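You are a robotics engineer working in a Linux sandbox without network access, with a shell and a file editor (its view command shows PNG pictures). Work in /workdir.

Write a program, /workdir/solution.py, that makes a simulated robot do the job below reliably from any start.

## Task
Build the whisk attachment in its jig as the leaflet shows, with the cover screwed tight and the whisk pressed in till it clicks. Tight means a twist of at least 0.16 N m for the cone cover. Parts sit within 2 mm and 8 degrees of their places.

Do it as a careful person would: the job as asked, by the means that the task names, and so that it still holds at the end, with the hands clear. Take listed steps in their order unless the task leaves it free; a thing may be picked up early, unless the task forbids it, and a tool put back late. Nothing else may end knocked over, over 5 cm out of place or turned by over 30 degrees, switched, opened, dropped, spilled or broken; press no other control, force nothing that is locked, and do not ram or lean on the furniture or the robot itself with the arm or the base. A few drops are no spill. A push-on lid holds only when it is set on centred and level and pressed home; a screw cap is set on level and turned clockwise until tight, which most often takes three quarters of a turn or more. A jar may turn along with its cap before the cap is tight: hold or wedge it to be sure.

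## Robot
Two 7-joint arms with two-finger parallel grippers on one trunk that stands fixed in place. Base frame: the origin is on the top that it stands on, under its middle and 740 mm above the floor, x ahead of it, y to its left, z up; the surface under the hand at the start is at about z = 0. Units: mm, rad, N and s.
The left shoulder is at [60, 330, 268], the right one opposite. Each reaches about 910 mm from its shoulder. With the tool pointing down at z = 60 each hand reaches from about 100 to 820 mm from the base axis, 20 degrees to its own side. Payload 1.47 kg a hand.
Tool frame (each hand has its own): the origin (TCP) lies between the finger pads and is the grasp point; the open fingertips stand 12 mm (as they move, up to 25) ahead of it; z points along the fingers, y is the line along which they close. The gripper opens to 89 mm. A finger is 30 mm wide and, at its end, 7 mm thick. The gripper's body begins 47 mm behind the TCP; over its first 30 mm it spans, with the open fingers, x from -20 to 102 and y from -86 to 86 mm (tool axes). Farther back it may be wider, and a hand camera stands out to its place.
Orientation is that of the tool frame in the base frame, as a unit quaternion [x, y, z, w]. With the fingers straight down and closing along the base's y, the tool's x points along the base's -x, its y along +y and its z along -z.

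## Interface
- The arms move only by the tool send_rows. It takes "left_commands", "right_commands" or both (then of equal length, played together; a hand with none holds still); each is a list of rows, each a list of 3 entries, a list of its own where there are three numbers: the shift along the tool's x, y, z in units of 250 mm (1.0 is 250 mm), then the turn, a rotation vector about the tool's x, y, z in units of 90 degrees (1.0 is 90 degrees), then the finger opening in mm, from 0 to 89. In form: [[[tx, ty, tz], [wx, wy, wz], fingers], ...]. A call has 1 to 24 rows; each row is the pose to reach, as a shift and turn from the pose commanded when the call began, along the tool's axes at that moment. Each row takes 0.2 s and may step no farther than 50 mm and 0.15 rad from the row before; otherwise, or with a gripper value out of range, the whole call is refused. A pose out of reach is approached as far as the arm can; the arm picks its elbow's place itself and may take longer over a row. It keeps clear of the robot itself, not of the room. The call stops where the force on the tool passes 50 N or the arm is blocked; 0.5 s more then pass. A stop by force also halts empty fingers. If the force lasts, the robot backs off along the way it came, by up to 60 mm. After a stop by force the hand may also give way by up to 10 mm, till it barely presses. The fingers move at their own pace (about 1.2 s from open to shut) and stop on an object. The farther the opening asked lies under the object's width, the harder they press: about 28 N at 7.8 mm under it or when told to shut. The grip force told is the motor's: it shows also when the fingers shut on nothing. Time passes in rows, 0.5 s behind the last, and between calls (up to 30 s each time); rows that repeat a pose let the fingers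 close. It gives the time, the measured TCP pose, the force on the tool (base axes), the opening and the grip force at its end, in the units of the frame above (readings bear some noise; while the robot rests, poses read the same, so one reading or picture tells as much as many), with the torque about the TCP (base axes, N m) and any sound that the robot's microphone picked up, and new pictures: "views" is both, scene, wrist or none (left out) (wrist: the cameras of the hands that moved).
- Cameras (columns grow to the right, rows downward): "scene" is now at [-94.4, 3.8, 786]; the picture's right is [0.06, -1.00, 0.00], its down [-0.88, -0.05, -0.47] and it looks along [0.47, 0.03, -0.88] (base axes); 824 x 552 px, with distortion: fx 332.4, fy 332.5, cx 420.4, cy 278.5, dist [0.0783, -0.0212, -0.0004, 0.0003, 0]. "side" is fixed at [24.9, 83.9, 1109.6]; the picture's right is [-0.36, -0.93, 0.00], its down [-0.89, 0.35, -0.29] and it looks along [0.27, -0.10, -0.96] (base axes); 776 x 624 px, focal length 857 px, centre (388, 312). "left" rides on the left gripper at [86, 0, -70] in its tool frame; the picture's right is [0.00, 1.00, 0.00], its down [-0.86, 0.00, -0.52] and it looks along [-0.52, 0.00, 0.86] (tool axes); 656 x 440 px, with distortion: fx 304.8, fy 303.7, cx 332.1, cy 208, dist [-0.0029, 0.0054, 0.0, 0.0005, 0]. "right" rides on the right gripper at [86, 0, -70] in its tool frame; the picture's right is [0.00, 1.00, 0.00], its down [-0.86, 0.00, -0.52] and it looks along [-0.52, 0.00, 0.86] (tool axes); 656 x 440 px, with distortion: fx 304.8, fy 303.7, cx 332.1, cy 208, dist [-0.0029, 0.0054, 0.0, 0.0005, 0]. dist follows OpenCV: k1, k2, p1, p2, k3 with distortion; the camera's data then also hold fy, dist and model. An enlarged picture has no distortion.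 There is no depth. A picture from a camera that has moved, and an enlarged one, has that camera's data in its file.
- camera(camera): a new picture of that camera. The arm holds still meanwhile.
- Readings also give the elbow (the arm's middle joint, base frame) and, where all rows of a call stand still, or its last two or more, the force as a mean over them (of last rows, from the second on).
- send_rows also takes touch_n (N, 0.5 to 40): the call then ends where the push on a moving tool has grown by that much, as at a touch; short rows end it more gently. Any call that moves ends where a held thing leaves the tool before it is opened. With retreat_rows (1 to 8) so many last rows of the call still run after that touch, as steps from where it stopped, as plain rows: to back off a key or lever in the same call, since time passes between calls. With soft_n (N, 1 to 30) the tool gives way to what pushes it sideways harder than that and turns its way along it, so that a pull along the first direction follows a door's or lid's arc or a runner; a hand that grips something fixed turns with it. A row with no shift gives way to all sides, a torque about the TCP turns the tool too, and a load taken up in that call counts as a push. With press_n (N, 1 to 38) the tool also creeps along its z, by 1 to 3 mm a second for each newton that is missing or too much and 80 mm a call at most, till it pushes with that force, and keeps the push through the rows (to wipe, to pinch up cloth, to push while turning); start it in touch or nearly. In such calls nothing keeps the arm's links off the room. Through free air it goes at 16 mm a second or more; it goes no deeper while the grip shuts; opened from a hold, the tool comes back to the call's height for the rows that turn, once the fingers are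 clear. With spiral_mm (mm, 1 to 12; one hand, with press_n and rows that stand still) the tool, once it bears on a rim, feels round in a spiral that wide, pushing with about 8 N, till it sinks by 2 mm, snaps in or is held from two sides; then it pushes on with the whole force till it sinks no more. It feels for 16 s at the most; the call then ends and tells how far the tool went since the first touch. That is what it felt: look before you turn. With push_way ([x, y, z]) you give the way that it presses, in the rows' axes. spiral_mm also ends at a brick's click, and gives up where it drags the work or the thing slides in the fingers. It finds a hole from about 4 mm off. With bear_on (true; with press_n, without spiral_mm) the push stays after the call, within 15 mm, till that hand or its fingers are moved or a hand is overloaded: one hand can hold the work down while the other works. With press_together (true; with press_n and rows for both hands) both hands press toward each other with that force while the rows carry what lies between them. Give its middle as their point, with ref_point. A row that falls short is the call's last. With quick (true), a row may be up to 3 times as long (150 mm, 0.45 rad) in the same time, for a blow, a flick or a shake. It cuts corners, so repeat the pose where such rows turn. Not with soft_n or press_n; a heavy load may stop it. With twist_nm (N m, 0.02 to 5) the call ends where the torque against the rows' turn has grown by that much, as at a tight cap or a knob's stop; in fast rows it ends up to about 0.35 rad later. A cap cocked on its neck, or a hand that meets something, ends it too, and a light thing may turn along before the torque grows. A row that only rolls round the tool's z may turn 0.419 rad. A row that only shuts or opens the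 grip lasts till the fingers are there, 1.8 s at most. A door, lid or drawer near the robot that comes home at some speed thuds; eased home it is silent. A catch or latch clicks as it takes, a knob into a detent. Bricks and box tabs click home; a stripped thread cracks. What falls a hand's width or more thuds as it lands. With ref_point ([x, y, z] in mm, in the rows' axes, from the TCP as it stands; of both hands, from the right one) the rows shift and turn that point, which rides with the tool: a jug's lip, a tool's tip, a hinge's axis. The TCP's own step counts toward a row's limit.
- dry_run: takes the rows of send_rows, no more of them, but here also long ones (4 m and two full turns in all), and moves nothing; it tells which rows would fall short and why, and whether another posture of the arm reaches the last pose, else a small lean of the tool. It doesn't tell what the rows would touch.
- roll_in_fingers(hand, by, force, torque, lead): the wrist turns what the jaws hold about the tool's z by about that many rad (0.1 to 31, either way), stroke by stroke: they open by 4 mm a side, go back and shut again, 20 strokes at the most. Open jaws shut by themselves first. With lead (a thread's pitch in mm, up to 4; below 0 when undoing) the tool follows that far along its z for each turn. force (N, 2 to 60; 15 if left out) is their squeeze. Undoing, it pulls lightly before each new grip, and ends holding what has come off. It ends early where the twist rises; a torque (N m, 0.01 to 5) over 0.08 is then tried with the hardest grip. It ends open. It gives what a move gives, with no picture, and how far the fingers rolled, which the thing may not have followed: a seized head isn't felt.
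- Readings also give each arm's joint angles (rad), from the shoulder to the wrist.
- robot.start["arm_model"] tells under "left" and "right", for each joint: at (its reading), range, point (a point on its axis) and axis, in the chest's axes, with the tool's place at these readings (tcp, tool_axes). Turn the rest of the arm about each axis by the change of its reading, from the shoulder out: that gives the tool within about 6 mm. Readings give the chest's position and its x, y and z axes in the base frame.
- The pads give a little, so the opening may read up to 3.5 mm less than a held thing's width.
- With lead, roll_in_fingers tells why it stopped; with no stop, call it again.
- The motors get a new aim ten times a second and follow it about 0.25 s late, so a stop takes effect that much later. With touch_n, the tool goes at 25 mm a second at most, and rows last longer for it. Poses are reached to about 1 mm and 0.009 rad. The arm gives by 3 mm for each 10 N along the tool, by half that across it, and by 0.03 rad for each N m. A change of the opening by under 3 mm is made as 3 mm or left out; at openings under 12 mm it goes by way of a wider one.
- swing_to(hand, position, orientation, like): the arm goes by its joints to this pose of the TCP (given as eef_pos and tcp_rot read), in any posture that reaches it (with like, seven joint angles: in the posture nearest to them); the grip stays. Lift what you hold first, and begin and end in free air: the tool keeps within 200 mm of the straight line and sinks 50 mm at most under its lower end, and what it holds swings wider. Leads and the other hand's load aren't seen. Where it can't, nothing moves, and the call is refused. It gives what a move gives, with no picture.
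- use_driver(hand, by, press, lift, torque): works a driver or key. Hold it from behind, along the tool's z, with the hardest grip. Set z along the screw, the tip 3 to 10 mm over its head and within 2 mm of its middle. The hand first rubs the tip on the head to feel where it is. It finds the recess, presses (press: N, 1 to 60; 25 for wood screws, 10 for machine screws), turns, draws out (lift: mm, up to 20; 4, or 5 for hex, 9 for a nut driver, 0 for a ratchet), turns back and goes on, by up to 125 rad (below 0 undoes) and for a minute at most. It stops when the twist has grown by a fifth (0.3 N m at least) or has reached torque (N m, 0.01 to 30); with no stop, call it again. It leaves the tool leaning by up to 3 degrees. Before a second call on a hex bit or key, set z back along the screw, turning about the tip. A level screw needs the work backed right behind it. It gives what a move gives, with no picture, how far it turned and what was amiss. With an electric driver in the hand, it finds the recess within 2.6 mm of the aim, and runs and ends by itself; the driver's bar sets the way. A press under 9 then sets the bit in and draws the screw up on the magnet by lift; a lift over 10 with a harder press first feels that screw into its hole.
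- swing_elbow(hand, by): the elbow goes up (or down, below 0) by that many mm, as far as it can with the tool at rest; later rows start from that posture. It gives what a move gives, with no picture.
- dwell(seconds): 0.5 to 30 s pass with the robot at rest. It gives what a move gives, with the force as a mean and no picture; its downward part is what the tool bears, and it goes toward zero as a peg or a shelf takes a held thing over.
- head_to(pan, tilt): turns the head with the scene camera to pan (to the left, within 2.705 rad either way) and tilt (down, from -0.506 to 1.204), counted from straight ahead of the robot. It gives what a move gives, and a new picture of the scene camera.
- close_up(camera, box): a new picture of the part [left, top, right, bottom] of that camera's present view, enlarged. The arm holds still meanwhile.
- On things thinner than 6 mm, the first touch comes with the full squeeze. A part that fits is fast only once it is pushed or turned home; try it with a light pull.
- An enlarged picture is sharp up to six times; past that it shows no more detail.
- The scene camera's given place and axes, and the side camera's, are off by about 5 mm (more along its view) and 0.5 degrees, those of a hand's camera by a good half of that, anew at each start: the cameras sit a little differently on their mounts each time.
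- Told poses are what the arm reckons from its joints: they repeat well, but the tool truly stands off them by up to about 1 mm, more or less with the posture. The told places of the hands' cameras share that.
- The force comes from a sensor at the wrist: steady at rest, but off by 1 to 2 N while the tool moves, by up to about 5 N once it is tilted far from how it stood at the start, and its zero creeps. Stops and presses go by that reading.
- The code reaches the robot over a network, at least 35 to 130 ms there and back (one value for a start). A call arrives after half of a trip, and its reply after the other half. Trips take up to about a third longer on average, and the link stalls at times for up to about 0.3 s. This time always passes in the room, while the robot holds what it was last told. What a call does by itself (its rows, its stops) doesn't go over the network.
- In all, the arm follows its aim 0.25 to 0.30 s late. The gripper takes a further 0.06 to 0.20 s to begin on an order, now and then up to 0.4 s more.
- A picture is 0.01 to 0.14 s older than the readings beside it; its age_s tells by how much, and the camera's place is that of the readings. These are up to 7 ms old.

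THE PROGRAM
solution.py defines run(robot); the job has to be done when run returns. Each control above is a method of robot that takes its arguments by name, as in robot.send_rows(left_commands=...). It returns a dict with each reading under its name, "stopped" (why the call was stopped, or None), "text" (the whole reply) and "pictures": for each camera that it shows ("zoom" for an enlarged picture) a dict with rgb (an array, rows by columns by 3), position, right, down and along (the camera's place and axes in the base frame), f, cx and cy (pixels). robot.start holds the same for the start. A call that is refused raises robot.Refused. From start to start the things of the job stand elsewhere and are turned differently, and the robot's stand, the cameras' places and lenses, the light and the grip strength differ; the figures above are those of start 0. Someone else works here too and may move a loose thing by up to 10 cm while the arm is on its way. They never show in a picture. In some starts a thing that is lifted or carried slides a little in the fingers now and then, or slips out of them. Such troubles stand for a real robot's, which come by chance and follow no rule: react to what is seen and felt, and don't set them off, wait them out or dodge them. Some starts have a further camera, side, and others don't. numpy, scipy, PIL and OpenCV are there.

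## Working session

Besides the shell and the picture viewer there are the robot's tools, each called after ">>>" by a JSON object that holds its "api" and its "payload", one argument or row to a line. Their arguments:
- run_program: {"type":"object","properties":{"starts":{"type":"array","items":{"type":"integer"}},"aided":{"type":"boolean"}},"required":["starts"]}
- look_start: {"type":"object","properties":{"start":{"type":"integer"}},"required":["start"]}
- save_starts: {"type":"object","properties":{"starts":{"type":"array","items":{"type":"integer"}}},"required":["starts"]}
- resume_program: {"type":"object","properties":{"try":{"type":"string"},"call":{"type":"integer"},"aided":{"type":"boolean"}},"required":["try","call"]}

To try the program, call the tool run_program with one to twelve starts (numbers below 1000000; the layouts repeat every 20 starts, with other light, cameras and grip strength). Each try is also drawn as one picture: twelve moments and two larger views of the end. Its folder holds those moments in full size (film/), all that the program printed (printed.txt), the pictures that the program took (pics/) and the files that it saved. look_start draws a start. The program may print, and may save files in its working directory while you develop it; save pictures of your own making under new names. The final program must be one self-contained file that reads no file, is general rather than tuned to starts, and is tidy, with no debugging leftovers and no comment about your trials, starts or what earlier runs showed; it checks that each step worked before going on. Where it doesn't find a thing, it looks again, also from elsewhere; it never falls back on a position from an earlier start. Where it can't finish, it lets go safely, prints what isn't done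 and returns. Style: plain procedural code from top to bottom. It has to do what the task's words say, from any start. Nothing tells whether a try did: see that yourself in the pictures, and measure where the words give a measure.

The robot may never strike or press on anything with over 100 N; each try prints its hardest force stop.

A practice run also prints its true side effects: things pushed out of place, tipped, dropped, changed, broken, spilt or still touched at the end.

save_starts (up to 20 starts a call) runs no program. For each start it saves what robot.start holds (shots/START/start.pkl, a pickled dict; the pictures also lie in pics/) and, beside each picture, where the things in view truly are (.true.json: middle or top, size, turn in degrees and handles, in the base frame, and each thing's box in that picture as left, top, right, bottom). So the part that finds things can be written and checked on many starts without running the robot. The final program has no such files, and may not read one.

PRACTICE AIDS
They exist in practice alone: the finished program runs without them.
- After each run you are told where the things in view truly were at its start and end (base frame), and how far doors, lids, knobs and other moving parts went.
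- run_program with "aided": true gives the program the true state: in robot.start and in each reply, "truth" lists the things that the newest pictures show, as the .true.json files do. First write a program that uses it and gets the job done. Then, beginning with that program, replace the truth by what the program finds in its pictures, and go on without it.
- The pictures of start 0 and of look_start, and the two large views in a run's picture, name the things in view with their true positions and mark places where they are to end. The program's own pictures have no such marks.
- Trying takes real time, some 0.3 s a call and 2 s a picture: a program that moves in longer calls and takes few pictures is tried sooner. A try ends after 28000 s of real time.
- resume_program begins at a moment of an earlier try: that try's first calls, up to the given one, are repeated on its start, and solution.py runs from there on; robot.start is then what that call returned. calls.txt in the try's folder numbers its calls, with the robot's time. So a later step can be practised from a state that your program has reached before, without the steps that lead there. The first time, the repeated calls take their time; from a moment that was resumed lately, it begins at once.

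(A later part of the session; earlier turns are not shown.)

```bash
cd /workdir; cat dev/src/50_find.py
```

```text
# ---------------------------------------------------------------- finding things

MAP_CORNER = np.array([-40.0, -700.0])
PROPPED = [1.24, 0.72]


def wide_view(robot, camera, whole, focal):
    """One large, sharp picture of what the camera faces, joined from six enlarged ones."""
    axes = np.stack([whole["right"], whole["down"], whole["along"]], 1)
    lens = np.array([[focal, 0, 1100], [0, focal, 500], [0, 0, 1.0]])
    canvas = np.zeros((1000, 2200, 3), np.uint8)
    for middle in [(x, y) for x in (0, -756, 756) for y in (-249, 249)]:
        corners = [whole["cx"], whole["cy"]] + whole["f"] / focal * (middle + np.outer([-1, 1], [406, 273]))
        box = np.clip(corners, 0, whole["rgb"].shape[1::-1]).ravel().tolist()
        tile = robot.close_up(camera=camera, box=box)["pictures"]["zoom"]
        rays = np.linalg.inv([[tile["f"], 0, tile["cx"] - 0.5], [0, tile["f"], tile["cy"] - 0.5], [0, 0, 1]])
        warp = lens @ axes.T @ np.stack([tile["right"], tile["down"], tile["along"]], 1) @ rays
        piece = cv2.warpPerspective(tile["rgb"], warp, canvas.shape[1::-1], borderMode=cv2.BORDER_REPLICATE)
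        inside = cv2.warpPerspective(np.ones(tile["rgb"].shape[:2], np.uint8), warp, canvas.shape[1::-1]) > 0
        shared = inside & (canvas.min(2) > 30) & (canvas.max(2) < 170)
        gain = np.median(canvas[shared] / (piece[shared] + 0.1), 0) if shared.sum() > 500 else 1
        fresh = inside & (canvas.max(2) == 0)
        canvas[fresh] = np.clip(piece[fresh] * gain, 1, 255)
    return make_view(dict(whole, rgb=canvas, f=focal, fy=focal, cx=1100.5, cy=500.5))


def bench_map(view):
    """The picture laid flat on the bench, a millimetre to the pixel, as the log of each colour over the bench's,
    and where it shows anything.  Rows count x and columns y from MAP_CORNER."""
    x, y = np.mgrid[:840, :1400] + MAP_CORNER[:, None, None]
    pixels = project(view, np.dstack([x, y, np.full(x.shape, 3.0)]))
    shown = within(view, pixels)
    flat = np.log(sample(cv2.blur(view["rgb"], (2, 2)), pixels + 0.5).astype(np.float32) + 6)
    view["bench"] = np.median(flat[shown & (x > 80) & (x < 560) & (np.abs(y) < 420)], 0)
    return (flat - view["bench"]) * shown[..., None], np.uint8(shown)


def map_cells(points):
    return np.int32(np.round(np.asarray(points)[:, :2] - MAP_CORNER))[:, ::-1]


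def disc_kernel(size):
    return cv2.getStructuringElement(cv2.MORPH_ELLIPSE, (size, size))


def quartered(image):
    return cv2.resize(image, None, fx=0.25, fy=0.25, interpolation=cv2.INTER_AREA)


def whiteness(flat):
    return np.clip((flat.mean(2) - 0.22) / 0.15, 0, 1) * (np.ptp(flat, axis=2) < 0.3)


def best_rectangle(mask, depth, width):
    """(score, level pose) of the rectangle that the mask fills most while it leaves the band round it empty."""
    small, found = quartered(mask), []
    x, y = 4.0 * np.mgrid[-30:31, -30:31]
    for turn in np.radians(np.r_[-87:91:3]):
        beyond = np.maximum(np.abs(x * np.cos(turn) + y * np.sin(turn)) - depth / 2,
                            np.abs(y * np.cos(turn) - x * np.sin(turn)) - width / 2)
        inner, band = beyond < 0, (beyond >= 0) & (beyond < 20)
        scores = cv2.filter2D(small, -1, inner / inner.sum() - band / band.sum(), borderType=cv2.BORDER_CONSTANT)
        _, score, _, (column, row) = cv2.minMaxLoc(scores)
        found.append((score, (np.r_[MAP_CORNER + 4 * np.array([row, column]) + 1.5, 0], spin(turn))))
    return max(found, key=first)


def cover_up(mask, view, pose, depth, width, height):
    """Blanks the place in the map that a box standing at the pose takes up."""
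    corners = np.array([(x * depth / 2, y * width / 2, z) for x in (-1, 1) for y in (-1, 1) for z in (0, height)])
    corners = on_plane(view, project(view, corners @ pose[1].T + np.r_[pose[0][:2], 0]), 3)
    cv2.fillConvexPoly(mask, cv2.convexHull(map_cells(corners)), 0)


def fit_top(view, name, pose, height):
    """Lays the top of the jig's plate or of the whisk holder on the picture, from its pose in the map."""
    middle = on_plane(view, project(view, pose[0] + 3 * UP), height)
    tries = [match(view, name, (middle, pose[1] @ spin(turn)), 12) for turn in np.linspace(-0.07, 0.07, 7)]
    return fit(view, name, max(tries, key=first)[1])


def find_jig(view):
    """The jig is a white plate with a blue ring."""
    flat, _ = bench_map(view)
    blue = np.clip((flat[..., 2] - flat[..., 0] - 0.4) / 0.2, 0, 1)
    near_blue = cv2.dilate(cv2.blur(blue, (9, 9)), np.ones((91, 91)))
    _, pose = best_rectangle(np.maximum(whiteness(flat), blue) * near_blue, 99, 125)
    pose, share = fit_top(view, "jig", pose, PLATE_TOP)
    if share < 0.4:
        raise Trouble("the jig isn't in sight")
    return pose


def leaflet_discs(view, outline):
    """The leaflet leans back from its foot, the side of its outline that faces the camera most, to the bench's wall."""
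    corners = cv2.approxPolyDP(cv2.convexHull(outline), 12, True)[:, 0, ::-1] + MAP_CORNER
    sides = []
    for a, b in zip(corners, np.roll(corners, 1, 0)):
        inward = (b - a)[::-1] * [1, -1]
        inward = inward * np.sign(inward @ (corners.mean(0) - a))
        sides.append((inward @ (a - view["eye"][:2]), (a + b) / 2, bearing_of(inward)))
    _, foot, turn = max(sides, key=first)
    depth, aside = ((outline[:, 0, ::-1] + MAP_CORNER - foot) @ spin(turn)[:2, :2]).T
    middle = (aside[depth < 18].min() + aside[depth < 18].max()) / 2
    blocks = np.array([(x, middle + y, 9, min(2 * x + 12, 270))
                       for x in range(2, 200, 12) for y in np.linspace(-206, 206, 36)]
                      + [(300, middle + y, 120, 100) for y in range(-780, 781, 60)])
    return np.c_[blocks[:, :2] @ spin(turn)[:2, :2].T + foot, blocks[:, 2:]]


def find_furniture(view, jig):
    """The discs that stand for the jig, the whisk holder and the leaflet; the map; where in it parts may show."""
    flat, free = bench_map(view)
    white, blocks = whiteness(flat), [jig_discs(jig)]
    cover_up(free, view, jig, 101, 129, PLATE_TOP)
    cover_up(free, view, jig, 62, 62, stack_top())
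    cover_up(free, view, (np.array([34, 0, 0]), np.eye(3)), 148, 72, 0)
    cover_up(free, view, (np.zeros(3), np.eye(3)), 90, 120, 0)
    score, holder = best_rectangle(white * free, 68, 132)
    if score > 0.6:
        holder, _ = fit_top(view, "holder", holder, HOLDER_TOP)
        blocks.append(slab(holder, 64, 134, HOLDER_TOP + 1))
        cover_up(free, view, holder, 66, 136, HOLDER_TOP)
    solid = cv2.morphologyEx(np.uint8(white * free > 0.5), cv2.MORPH_CLOSE, np.ones((7, 7)))
    cv2.drawContours(solid, cv2.findContours(solid, cv2.RETR_EXTERNAL, cv2.CHAIN_APPROX_SIMPLE)[0], -1, 1, -1)
    solid = cv2.morphologyEx(solid, cv2.MORPH_OPEN, disc_kernel(31))
    for outline in cv2.findContours(solid, cv2.RETR_EXTERNAL, cv2.CHAIN_APPROX_SIMPLE)[0]:
        if cv2.contourArea(outline) > 20000:
            cv2.drawContours(free, [outline], -1, 0, -1)
            cv2.drawContours(free, [outline], -1, 0, 9)
            if outline[:, 0, 1].max() + MAP_CORNER[0] > 500:
                blocks.append(leaflet_discs(view, outline))
    return np.vstack(blocks), flat, free


def blots(flat, free):
    """(middle, half its extent) of each patch of the map that stands out from the bench.  Thin shadows and broad
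    areas don't count, and long patches come in pieces."""
    ground = np.uint8(np.clip(quartered(flat * free[..., None]) * 100 + 128, 0, 255))
    odd = flat - cv2.resize(cv2.medianBlur(ground, 31), flat.shape[1::-1]) / 100 + 1.28
    dark = cv2.morphologyEx(np.uint8(odd.mean(2) < -0.27) * free, cv2.MORPH_OPEN, disc_kernel(5))
    vivid = np.uint8((odd.mean(2) > 0.27) | (np.ptp(odd, axis=2) > 0.25)) * free
    vivid = cv2.morphologyEx(vivid, cv2.MORPH_OPEN, np.ones((2, 2)))
    odd = cv2.morphologyEx(dark | vivid, cv2.MORPH_CLOSE, disc_kernel(7))
    odd = cv2.morphologyEx(odd, cv2.MORPH_TOPHAT, np.ones((111, 111)))
    _, labels, stats, _ = cv2.connectedComponentsWithStats(odd)
    pieces = [np.float32(np.argwhere(labels[top:top + height, left:left + width] == label) + [top, left] + MAP_CORNER)
              for label, (left, top, width, height, area) in enumerate(stats) if label and area > 40]
    found = []
    while pieces:
        points = pieces.pop()
        middle, half = cv2.minEnclosingCircle(points)
        if half > 52:
            beyond = (points - middle) @ np.linalg.svd(points - middle, full_matrices=False)[2][0] > 0
            pieces += [points[beyond], points[~beyond]]
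        elif len(points) > 40 and middle[0] > 15 and abs(middle[1]) < 660 and np.linalg.norm(middle) < 800:
            found.append((np.r_[middle, 3], half))
    return found


def on_plate_rim(view, pixels):
    """Which of the pixels show the outline of the jig's plate."""
    x, y, _ = np.abs((on_plane(view, pixels, PLATE_TOP) - state["jig"][0]) @ state["jig"][1]).T
    return np.abs(np.maximum(x - PLATE[0] / 2, y - PLATE[1] / 2)) < 1


def merit_of(view, name, pose):
    """About 1 where the part truly is: by its edges, by its colour and, from afar, by the plain bench round it."""
    part, edges = PARTS[name], seen_edges(view, name, pose)
    size = pixels_per_mm(view, pose[0])
    if len(edges) < 25 or not within(view, project(view, middle_of(name, pose)), 0.7 * part["radius"] * size):
        return -1.0
    pixels = edge_normals(view, edges, pose)[0]
    hull = cv2.convexHull(np.int32(np.round(pixels)))
    left, top = np.maximum(hull.min((0, 1)) - int(5 * size), 0)
    right, bottom = hull.max((0, 1)) + int(5 * size)
    shades = np.log(view["rgb"][top:bottom, left:right] + 6.0) - view["bench"]
    shades = np.dstack([shades.mean(2), shades[..., 0] - shades[..., 1], shades[..., 2] - shades[..., 1]])
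    outside = cv2.fillConvexPoly(np.ones(shades.shape[:2], np.uint8), hull - [left, top], 0)
    outside = cv2.distanceTransform(outside, cv2.DIST_L2, 3) / size
    inner, band = shades[outside == 0], shades[(outside > 2) & (outside < 4.5)]
    colour = np.r_[np.percentile(inner[:, 0], 75), inner[:, 1:].mean(0)]
    spread = np.r_[0.3, 0.03 + 0.15 * np.abs(part["colour"][1:]).max() * np.ones(2)]
    shown = len(edges) / len(seen_edges(dict(view, solids=[], fingers=[]), name, pose))
    usual = part["usual"][1] if looks_fallen(name, pose) else max(part["usual"][0], 0.55 * ("fingers" in view))
    agreed, ways = agreement(view, name, pose)
    merit = accord(np.minimum(agreed, 1 - 0.85 * on_plate_rim(view, pixels)), ways) / usual * min(1, shown + 0.4)
    if "fingers" not in view:
        crowded = np.sum((band[:, 0] > 0.35) | (np.abs(band[:, 1:]).max(1) > 0.25)) / max(len(band), 1)
        merit = min(merit, 1.1) - 0.8 * crowded
    usual = np.array(part["colour"])
    if lying(pose):
        usual[1:] *= np.clip(colour[1:] @ usual[1:] / (usual[1:] @ usual[1:]), 0.35, 1.5)
    return merit - 0.03 * np.sum(((colour - usual) / spread) ** 2)


def rest_match(view, name, spot, radius, angles, fineness=3.0):
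    """(score, pose, angles) of the part resting near the spot at these angles: turn, slant and twist about its axis."""
    position, rotation = resting(name, spot, angles[0], angles[1])
    return *match(view, name, (position, rotation @ spin(angles[2])), radius, fineness), np.array(angles)


def search(view, name, spot, radius, slant):
    """(merit, pose): where within radius mm of the spot the part agrees best with the picture at about this slant."""
    period = TURN / PARTS[name]["folds"] if PARTS[name]["folds"] else 0
    twists, changes, tries = np.unique(np.arange(6) * period / 6), [], []
    starts = [[(0, slant, twist) for twist in twists]]
    if abs(slant) != QUARTER:
        sectors = np.split(np.linspace(0, TURN, 8 if slant > 1 else 24, endpoint=False), 4 if "fingers" in view else 2)
        starts = [[(turn, slant, twist) for turn in turns for twist in twists[::3]] for turns in sectors]
        changes = np.diag([0.13 / np.cos(slant), 0.08, period / 4])[:2 + bool(period)]
    for group in starts:
        _, pose, angles = max((rest_match(view, name, spot, radius, angles, 1.6 if len(changes) else 3)
                               for angles in group), key=first)
        for size, change in itertools.product((1, 1, 0.5, 0.25), changes):
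            middle = np.r_[middle_of(name, pose)[:2], spot[2]]
            _, pose, angles = max((rest_match(view, name, middle, 3, angles + k * size * change, 1.6 / size ** 0.5)
                                   for k in (0, -1, 1)), key=first)
        if merit_of(view, name, pose) > 0.1:
            pose, _ = locate(view, name, pose, 2)
        tries.append((merit_of(view, name, pose), pose))
    return max(tries, key=first)


def another_gear(view, name, pose, but):
    """Whether a small gear at this pose would show just where a known one does, but for the given one."""
    gears = [(name, pose)] + [(thing["name"], thing["pose"]) for thing in state["fitted"] + state["loose"]
                              if thing["name"] in SMALL_GEARS and thing is not but]
    pixels = project(view, [along(place, PARTS[gear]["height"] - 5) for gear, place in gears])
    near = np.linalg.norm(pixels[1:] - pixels[0], axis=1) < 7 * pixels_per_mm(view, pose[0])
    return name in SMALL_GEARS and near.any()


def search_closely(view, name, spots, radius, known=None):
    """(merit, pose) of the part near one of the spots in a hand's picture, be it standing, propped up or fallen.
    known is the loose thing that it has been noted as, if any."""
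    view["bench"] = np.log(np.median(view["rgb"][:len(view["rgb"]) * 2 // 3:4, ::4], (0, 1)) + 6)
    tries, on_bench, fallen = [], all(spot[2] == 0 for spot in spots), PARTS[name]["slants"]
    for slants, narrowed in (([QUARTER], False), (PROPPED + fallen, False), (fallen, True)):
        if narrowed:
            middle = middle_of(name, max(tries, key=first)[1])
            floor = min(spots, key=lambda spot: np.linalg.norm((spot - middle)[:2]))[2]
            spots, radius = [np.r_[middle[:2], floor]], 5
        tries += [search(view, name, spot, radius, slant) for spot in spots for slant in slants]
        tries = [(-1.0 if another_gear(view, name, pose, known) else merit, pose) for merit, pose in tries]
        if max(tries, key=first)[0] > 0.9 and on_bench:
            return max(tries, key=first)
    for merit, pose in sorted(tries, key=first)[-3:]:
        for reach in (2.5, 1.5) if merit > 0 else ():
            pose, _ = fit(view, name, pose, rise=4, lean=0.1, reach=reach)
        if not another_gear(view, name, pose, known):
            tries.append((merit_of(view, name, pose) - 0.03, pose))
    return max(tries, key=first)


def lying_whisk(spot, turn, twist, blocks):
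    """The pose of the whisk with its middle over spot, its balloon on the bench and its ferrule on what lies there."""
    steps, way = np.arange(0, 46, 3.0), spin(turn)[:2, 0]
    under = np.where(gaps(spot[:2] + np.outer(steps - 79.5, way), blocks) < -1, blocks[:, 3], 0).max(1)
    slant = np.min((21.5 - np.minimum(under, 17) - np.where(steps < 10, 2.5, 7)) / (125 - steps))
    position, rotation = resting("whisk", spot, turn, slant)
    return np.r_[position[:2], 21.5 - 125 * slant], rotation @ spin(twist)


def search_whisk(view, spot, turn, blocks):
    """(merit, pose) of the whisk that lies roughly with its middle over spot and its balloon that way."""
    for radius, turns, twists in ((18, np.linspace(-0.16, 0.16, 9), 3), (7, np.linspace(-0.03, 0.03, 5), 7)):
        score, pose = max((match(view, "whisk", lying_whisk(spot, turn + more, twist, blocks), radius, 1.6)
                           for more in turns for twist in np.arange(twists) * TURN / 8 / twists), key=first)
        spot, turn = middle_of("whisk", pose), bearing_of(pose[1][:, 2])
    return score / PARTS["whisk"]["usual"], pose


def whisk_hints(view, flat, free):
    """(middle, turn) for the places of the map where most fine edges run as the whisk's wires would."""
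    shown = cv2.circle(cv2.dilate(free, np.ones((41, 41))), map_cells([state["jig"][0]])[0].tolist(), 95, 1, -1)
    field = edge_field(dict(image=cv2.GaussianBlur(flat * 80, (0, 0), 0.7)), 1)[0] * shown[..., None]
    field = cv2.GaussianBlur(quartered(field), (0, 0), 0.7)
    edges, turns, scores = part_edges("whisk", np.array([-900.0, 0, 80]), True), np.arange(36) * TURN / 36, []
    for turn in turns:
        rows, columns = (spin(turn)[:2, :2] @ [edges[:, 2] - 79.5, edges[:, 1]] / 4 + 23.5).astype(int)
        kernel = np.zeros((47, 47, 2), np.float32)
        np.add.at(kernel, (rows, columns), doubled((spin(turn)[:2, :2] @ [edges[:, 5], edges[:, 4]]).T * [1, -1]))
        scores.append(sum(cv2.filter2D(field[..., k], -1, kernel[..., k], borderType=cv2.BORDER_CONSTANT)
                          for k in (0, 1)))
    scores, hints = np.array(scores), []
    for _ in range(8):
        k, row, column = np.unravel_index(scores.argmax(), scores.shape)
        middle = np.r_[MAP_CORNER + 4 * np.array([row, column]) + 1.5, 3]
        ferrule, balloon = (on_plane(view, project(view, middle + way * spin(turns[k])[:, 0]), z)
                            for way, z in ((-45, 10), (45, 22)))
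        hints.append(((ferrule + balloon) / 2, bearing_of(balloon - ferrule)))
        scores[np.arange(k - 3, k + 4) % 36, max(row - 12, 0):row + 13, max(column - 12, 0):column + 13] = 0
    return hints


def loose_ones(name):
    return [thing for thing in state["loose"] if thing["name"] == name]


def missing_parts():
    names = ORDER[len(state["fitted"]):]
    for thing in state["loose"]:
        names.remove(thing["name"])
    return names


def vacant(own):
    """Whether these discs keep off the robot, the leaflet, the wall, the jig's middle and the loose things.
    The whisk's wires may pass over them."""
    blocks = [discs(thing["name"], thing["pose"]) for thing in state["loose"] if thing["name"] != "whisk"]
    blocks += [[[*along(thing["pose"], height)[:2], 1, 0] for height in range(10, 46, 5)]
               for thing in state["loose"] if thing["name"] == "whisk"]
    blocks += [tall_furniture(), [*state["jig"][0][:2], 30, 0]]
    return apart(own, np.vstack(blocks)) > -3 and trunk_room(own) > -7


def doubt(name, spot, radius):
    """What speaks against a place where the part was looked for in vain."""
    return 0.35 * sum(other == name and np.linalg.norm((place - spot)[:2]) < radius
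                      for other, place in state["looked in vain"])


def unclaimed(view, free):
    """The free part of the map without the places where the known loose things show."""
    free = free.copy()
    for thing in state["loose"]:
        (position, rotation), edges = thing["pose"], seen_edges(view, thing["name"], thing["pose"])
        edges = edges[edges[:, 2] < 55]
        if len(edges):
            hull = cv2.convexHull(map_cells(on_plane(view, project(view, edges[:, :3] @ rotation.T + position), 3)))
            cv2.drawContours(cv2.fillConvexPoly(free, hull, 0), [hull], -1, 0, 5)
    return free


def has_room(name, pose):
    """Whether the part can be at this pose.  One that doesn't stand may rest on other things."""
    return vacant(discs(name, pose) * [1, 1, 0.4 if askew(pose) else 1, 1])


def sightings(view, name, spots, slants):
    """(merit, name, pose) of the part at these patches of the map, from where it was lost outward."""
    part, lost, found = PARTS[name], state["last had"].get(name, state["jig"][0]), []
    for spot, half in sorted(spots, key=lambda blot: np.linalg.norm((blot[0] - lost)[:2])):
        middle = on_plane(view, project(view, spot), part["height"] / 2) * [1, 1, 0]
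        for slant in slants if half > 0.55 * part["radius"] else []:
            merit, pose = search(view, name, middle, max(half - part["radius"], 0) + 8, slant)
            found += [(merit - doubt(name, middle, half + 15), name, pose)] * bool(has_room(name, pose))
        if missing_parts() == [name] and max(found, key=first, default=[0])[0] > 0.9:
            break
    return found


def note_parts(view, flat, free):
    """Adds the missing parts that the picture shows to the loose things: first standing ones, then fallen ones."""
    if "whisk" in missing_parts():
        merit, pose = max((search_whisk(view, spot, turn, obstacles())
                           for spot, turn in whisk_hints(view, flat, free)), key=first)
        if merit > 0.85:
            state["loose"].append(dict(name="whisk", pose=pose))
    tries = []
    for fallen, least in ((False, 0.75), (True, 0.5)):
        spots = [(spot, half) for spot, half in blots(flat, unclaimed(view, free))
                 if half > 36 or vacant(np.array([[*spot[:2], 5, 0]]))]
        for name in sorted(set(missing_parts()) - {"whisk"}):
            tries += sightings(view, name, spots, PROPPED + PARTS[name]["slants"] if fallen else [QUARTER])
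        for merit, name, pose in sorted(tries, key=lambda found: -found[0] - PARTS[found[1]]["radius"] / 100):
            if merit > least and name in missing_parts() and has_room(name, pose):
                state["loose"].append(dict(name=name, pose=pose))


def calibrate(robot, hand, jig):
    """Looks at the jig from several sides to learn how the hand's camera sits.  Gives the jig as this hand has it."""
    views, poses = [], []
    nearest = azimuth(hand, jig[0]) + SIDE[hand] * np.radians(25)
    for turn, back, height in ((0, 10, 170), (0, 30, 105), (1.1, 30, 105), (2.2, 30, 105)):
        yaw = nearest + SIDE[hand] * turn
        travel(robot, hand, np.r_[jig[0] + spin(yaw) @ [back, 0, height], yaw, 0], OPEN, rest=3)
        views.append(hand_view(robot, hand, jig[0], 78))
        pose, share = locate(views[-1], "jig", jig, 25 if not poses else 10, rise=5)
        pose, share = fit(views[-1], "jig", pose, rise=5, lean=0.01, reach=4)
        if share < 0.4:
            raise Trouble("the jig isn't where it was seen")
        poses.append(pose)
        jig = (np.r_[pose[0][:2], PLATE_TOP], spin(heading(pose[1])))
    start = unknown = np.r_[np.zeros(6), jig[0][:2], heading(jig[1])]
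    marks = []
    for view, pose in zip(views, poses):
        edges = seen_edges(view, "jig", pose)
        marks.append((view, edges[:, :3]) + snap(view, edges, pose, 2))

    def misses(trial):
        return np.concatenate([
            weight * ((project(remounted(view, trial[:6]), points @ spin(trial[8]).T + [*trial[6:8], PLATE_TOP])
                       - found) * normals).sum(1) for view, points, found, normals, weight in marks])

    for soft in (8, 4, 2, 1, 1):
        unknown = solve(misses, start, [3, 3, 3, 0.003, 0.003, 0.003, 20, 20, 0.2], unknown, soft)
    state[hand]["mount"] = state[hand]["mount"] + unknown[:6]
    return np.r_[unknown[6:8], PLATE_TOP], spin(unknown[8])


def look_closely(robot, name, centre):
    """Looks from two sides for a part that may have fallen on something near centre.  Says whether it was found."""
    hand, blocks, tries = nearer_hand(centre), obstacles(), [(0.0, None)]
    park(robot, OTHER[hand])
    for yaw in easy_yaw(hand, centre) + SIDE[hand] * np.array([0, 1.7]):
        pose = lifted_clear(hand, np.r_[(centre + spin(yaw) @ [50, 0, 0])[:2], 150, yaw, 0], OPEN, 30)
        if arm_room(hand, pose) < 20 or max(tries, key=first)[0] > 0.9:
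            continue
        travel(robot, hand, pose, OPEN, rest=3)
        for quarter in itertools.product((-37, 37), (-37, 37), [0]):
            middle = np.r_[centre[:2], 15] + quarter
            view = hand_view(robot, hand, middle, 50 + PARTS[name]["radius"])
            view["solids"] = [(thing["name"], thing["pose"]) for thing in state["fitted"]
                              if thing["name"] in ("cup", "cover")]
            spots = [floor_at(middle + shift, blocks) for shift in itertools.product((-25, 0, 25), (-25, 0, 25), [0])]
            merit, found = search_closely(view, name, [spot * [1, 1, spot[2] < 70] for spot in spots], 17)
            tries.append((merit - doubt(name, middle_of(name, found), 20), found))
    merit, found = max(tries, key=first)
    if merit > 0.6:
        state["loose"].append(dict(name=name, pose=found))
    return merit > 0.6


def look_around(robot, name):
    """Looks for a part with the hands' cameras where the head's can't see: by the mast, the arms and the jig.
    Says whether it was found."""
    jig = state["jig"][0]
    for x, y, yaw in ((230, 60, 3.3), (jig[0] + 40, 170, 1.2), (300, 470, 3.0), (jig[0] - 40, 400, 0.6)):
        for hand, side in SIDE.items():
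            park(robot, OTHER[hand])
            pose = lifted_clear(hand, np.array([x, side * y, 250, side * yaw, 0]), OPEN, 30)
            pose[3] = side * np.clip(yaw, side * azimuth(hand, pose) + 0.3, 9)
            travel(robot, hand, pose, OPEN, rest=3)
            view = wide_view(robot, hand, robot.camera(camera=hand)["pictures"][hand], 1100)
            view = remounted(view, state[hand]["mount"])
            flat, free = bench_map(view)
            for finger in np.split(finger_points(OPEN)[finger_points(OPEN)[:, 1].argsort()], 2):
                outline = on_plane(view, project(view, here(hand)[:3] + finger @ tool_axes(here(hand)).T), 3)
                cv2.fillConvexPoly(free, cv2.convexHull(map_cells(outline)), 0)
            note_parts(view, flat, cv2.erode(free, disc_kernel(9)))
            if loose_ones(name):
                return True
    return False


def head_view(robot):
    """A large picture of the bench from the head's camera, as far as it is known how that camera sits."""
    view = wide_view(robot, "scene", robot.head_to(pan=state["pan"], tilt=1.09)["pictures"]["scene"], 1400)
    return dict(view, eye=view["eye"] + state["head error"])


def survey(robot):
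    """Looks over the bench and notes where everything is.  The first time it also measures the jig with both hands."""
    for hand in SIDE:
        park(robot, hand, FOLDED)
    pan, view = state["pan"], head_view(robot)
    for hand in SIDE:
        park(robot, hand, READY)
    if state["jig"] is None:
        state["pan"] = 0.2 - 0.4 * (pan > 0)
        seen = find_jig(view)
        state["furniture"] = find_furniture(view, seen)[0]
        for hand in SIDE:
            park(robot, OTHER[hand])
            state[hand]["jig"] = calibrate(robot, hand, seen)
        state.update({"jig": state["right"]["jig"], "head error": state["right"]["jig"][0] - seen[0], "pan": pan})
        view["eye"] = view["eye"] + state["head error"]
    state["furniture"], flat, free = find_furniture(view, state["jig"])
    plain = cv2.medianBlur(free * np.uint8((np.abs(flat.mean(2)) < 0.4) & (np.ptp(flat, axis=2) < 0.2)), 5)
    state.update(loose=[], plain=cv2.distanceTransform(plain, cv2.DIST_L2, 3))
    note_parts(view, flat, free)
    state.update(surveyed=True, untouched=True)
```

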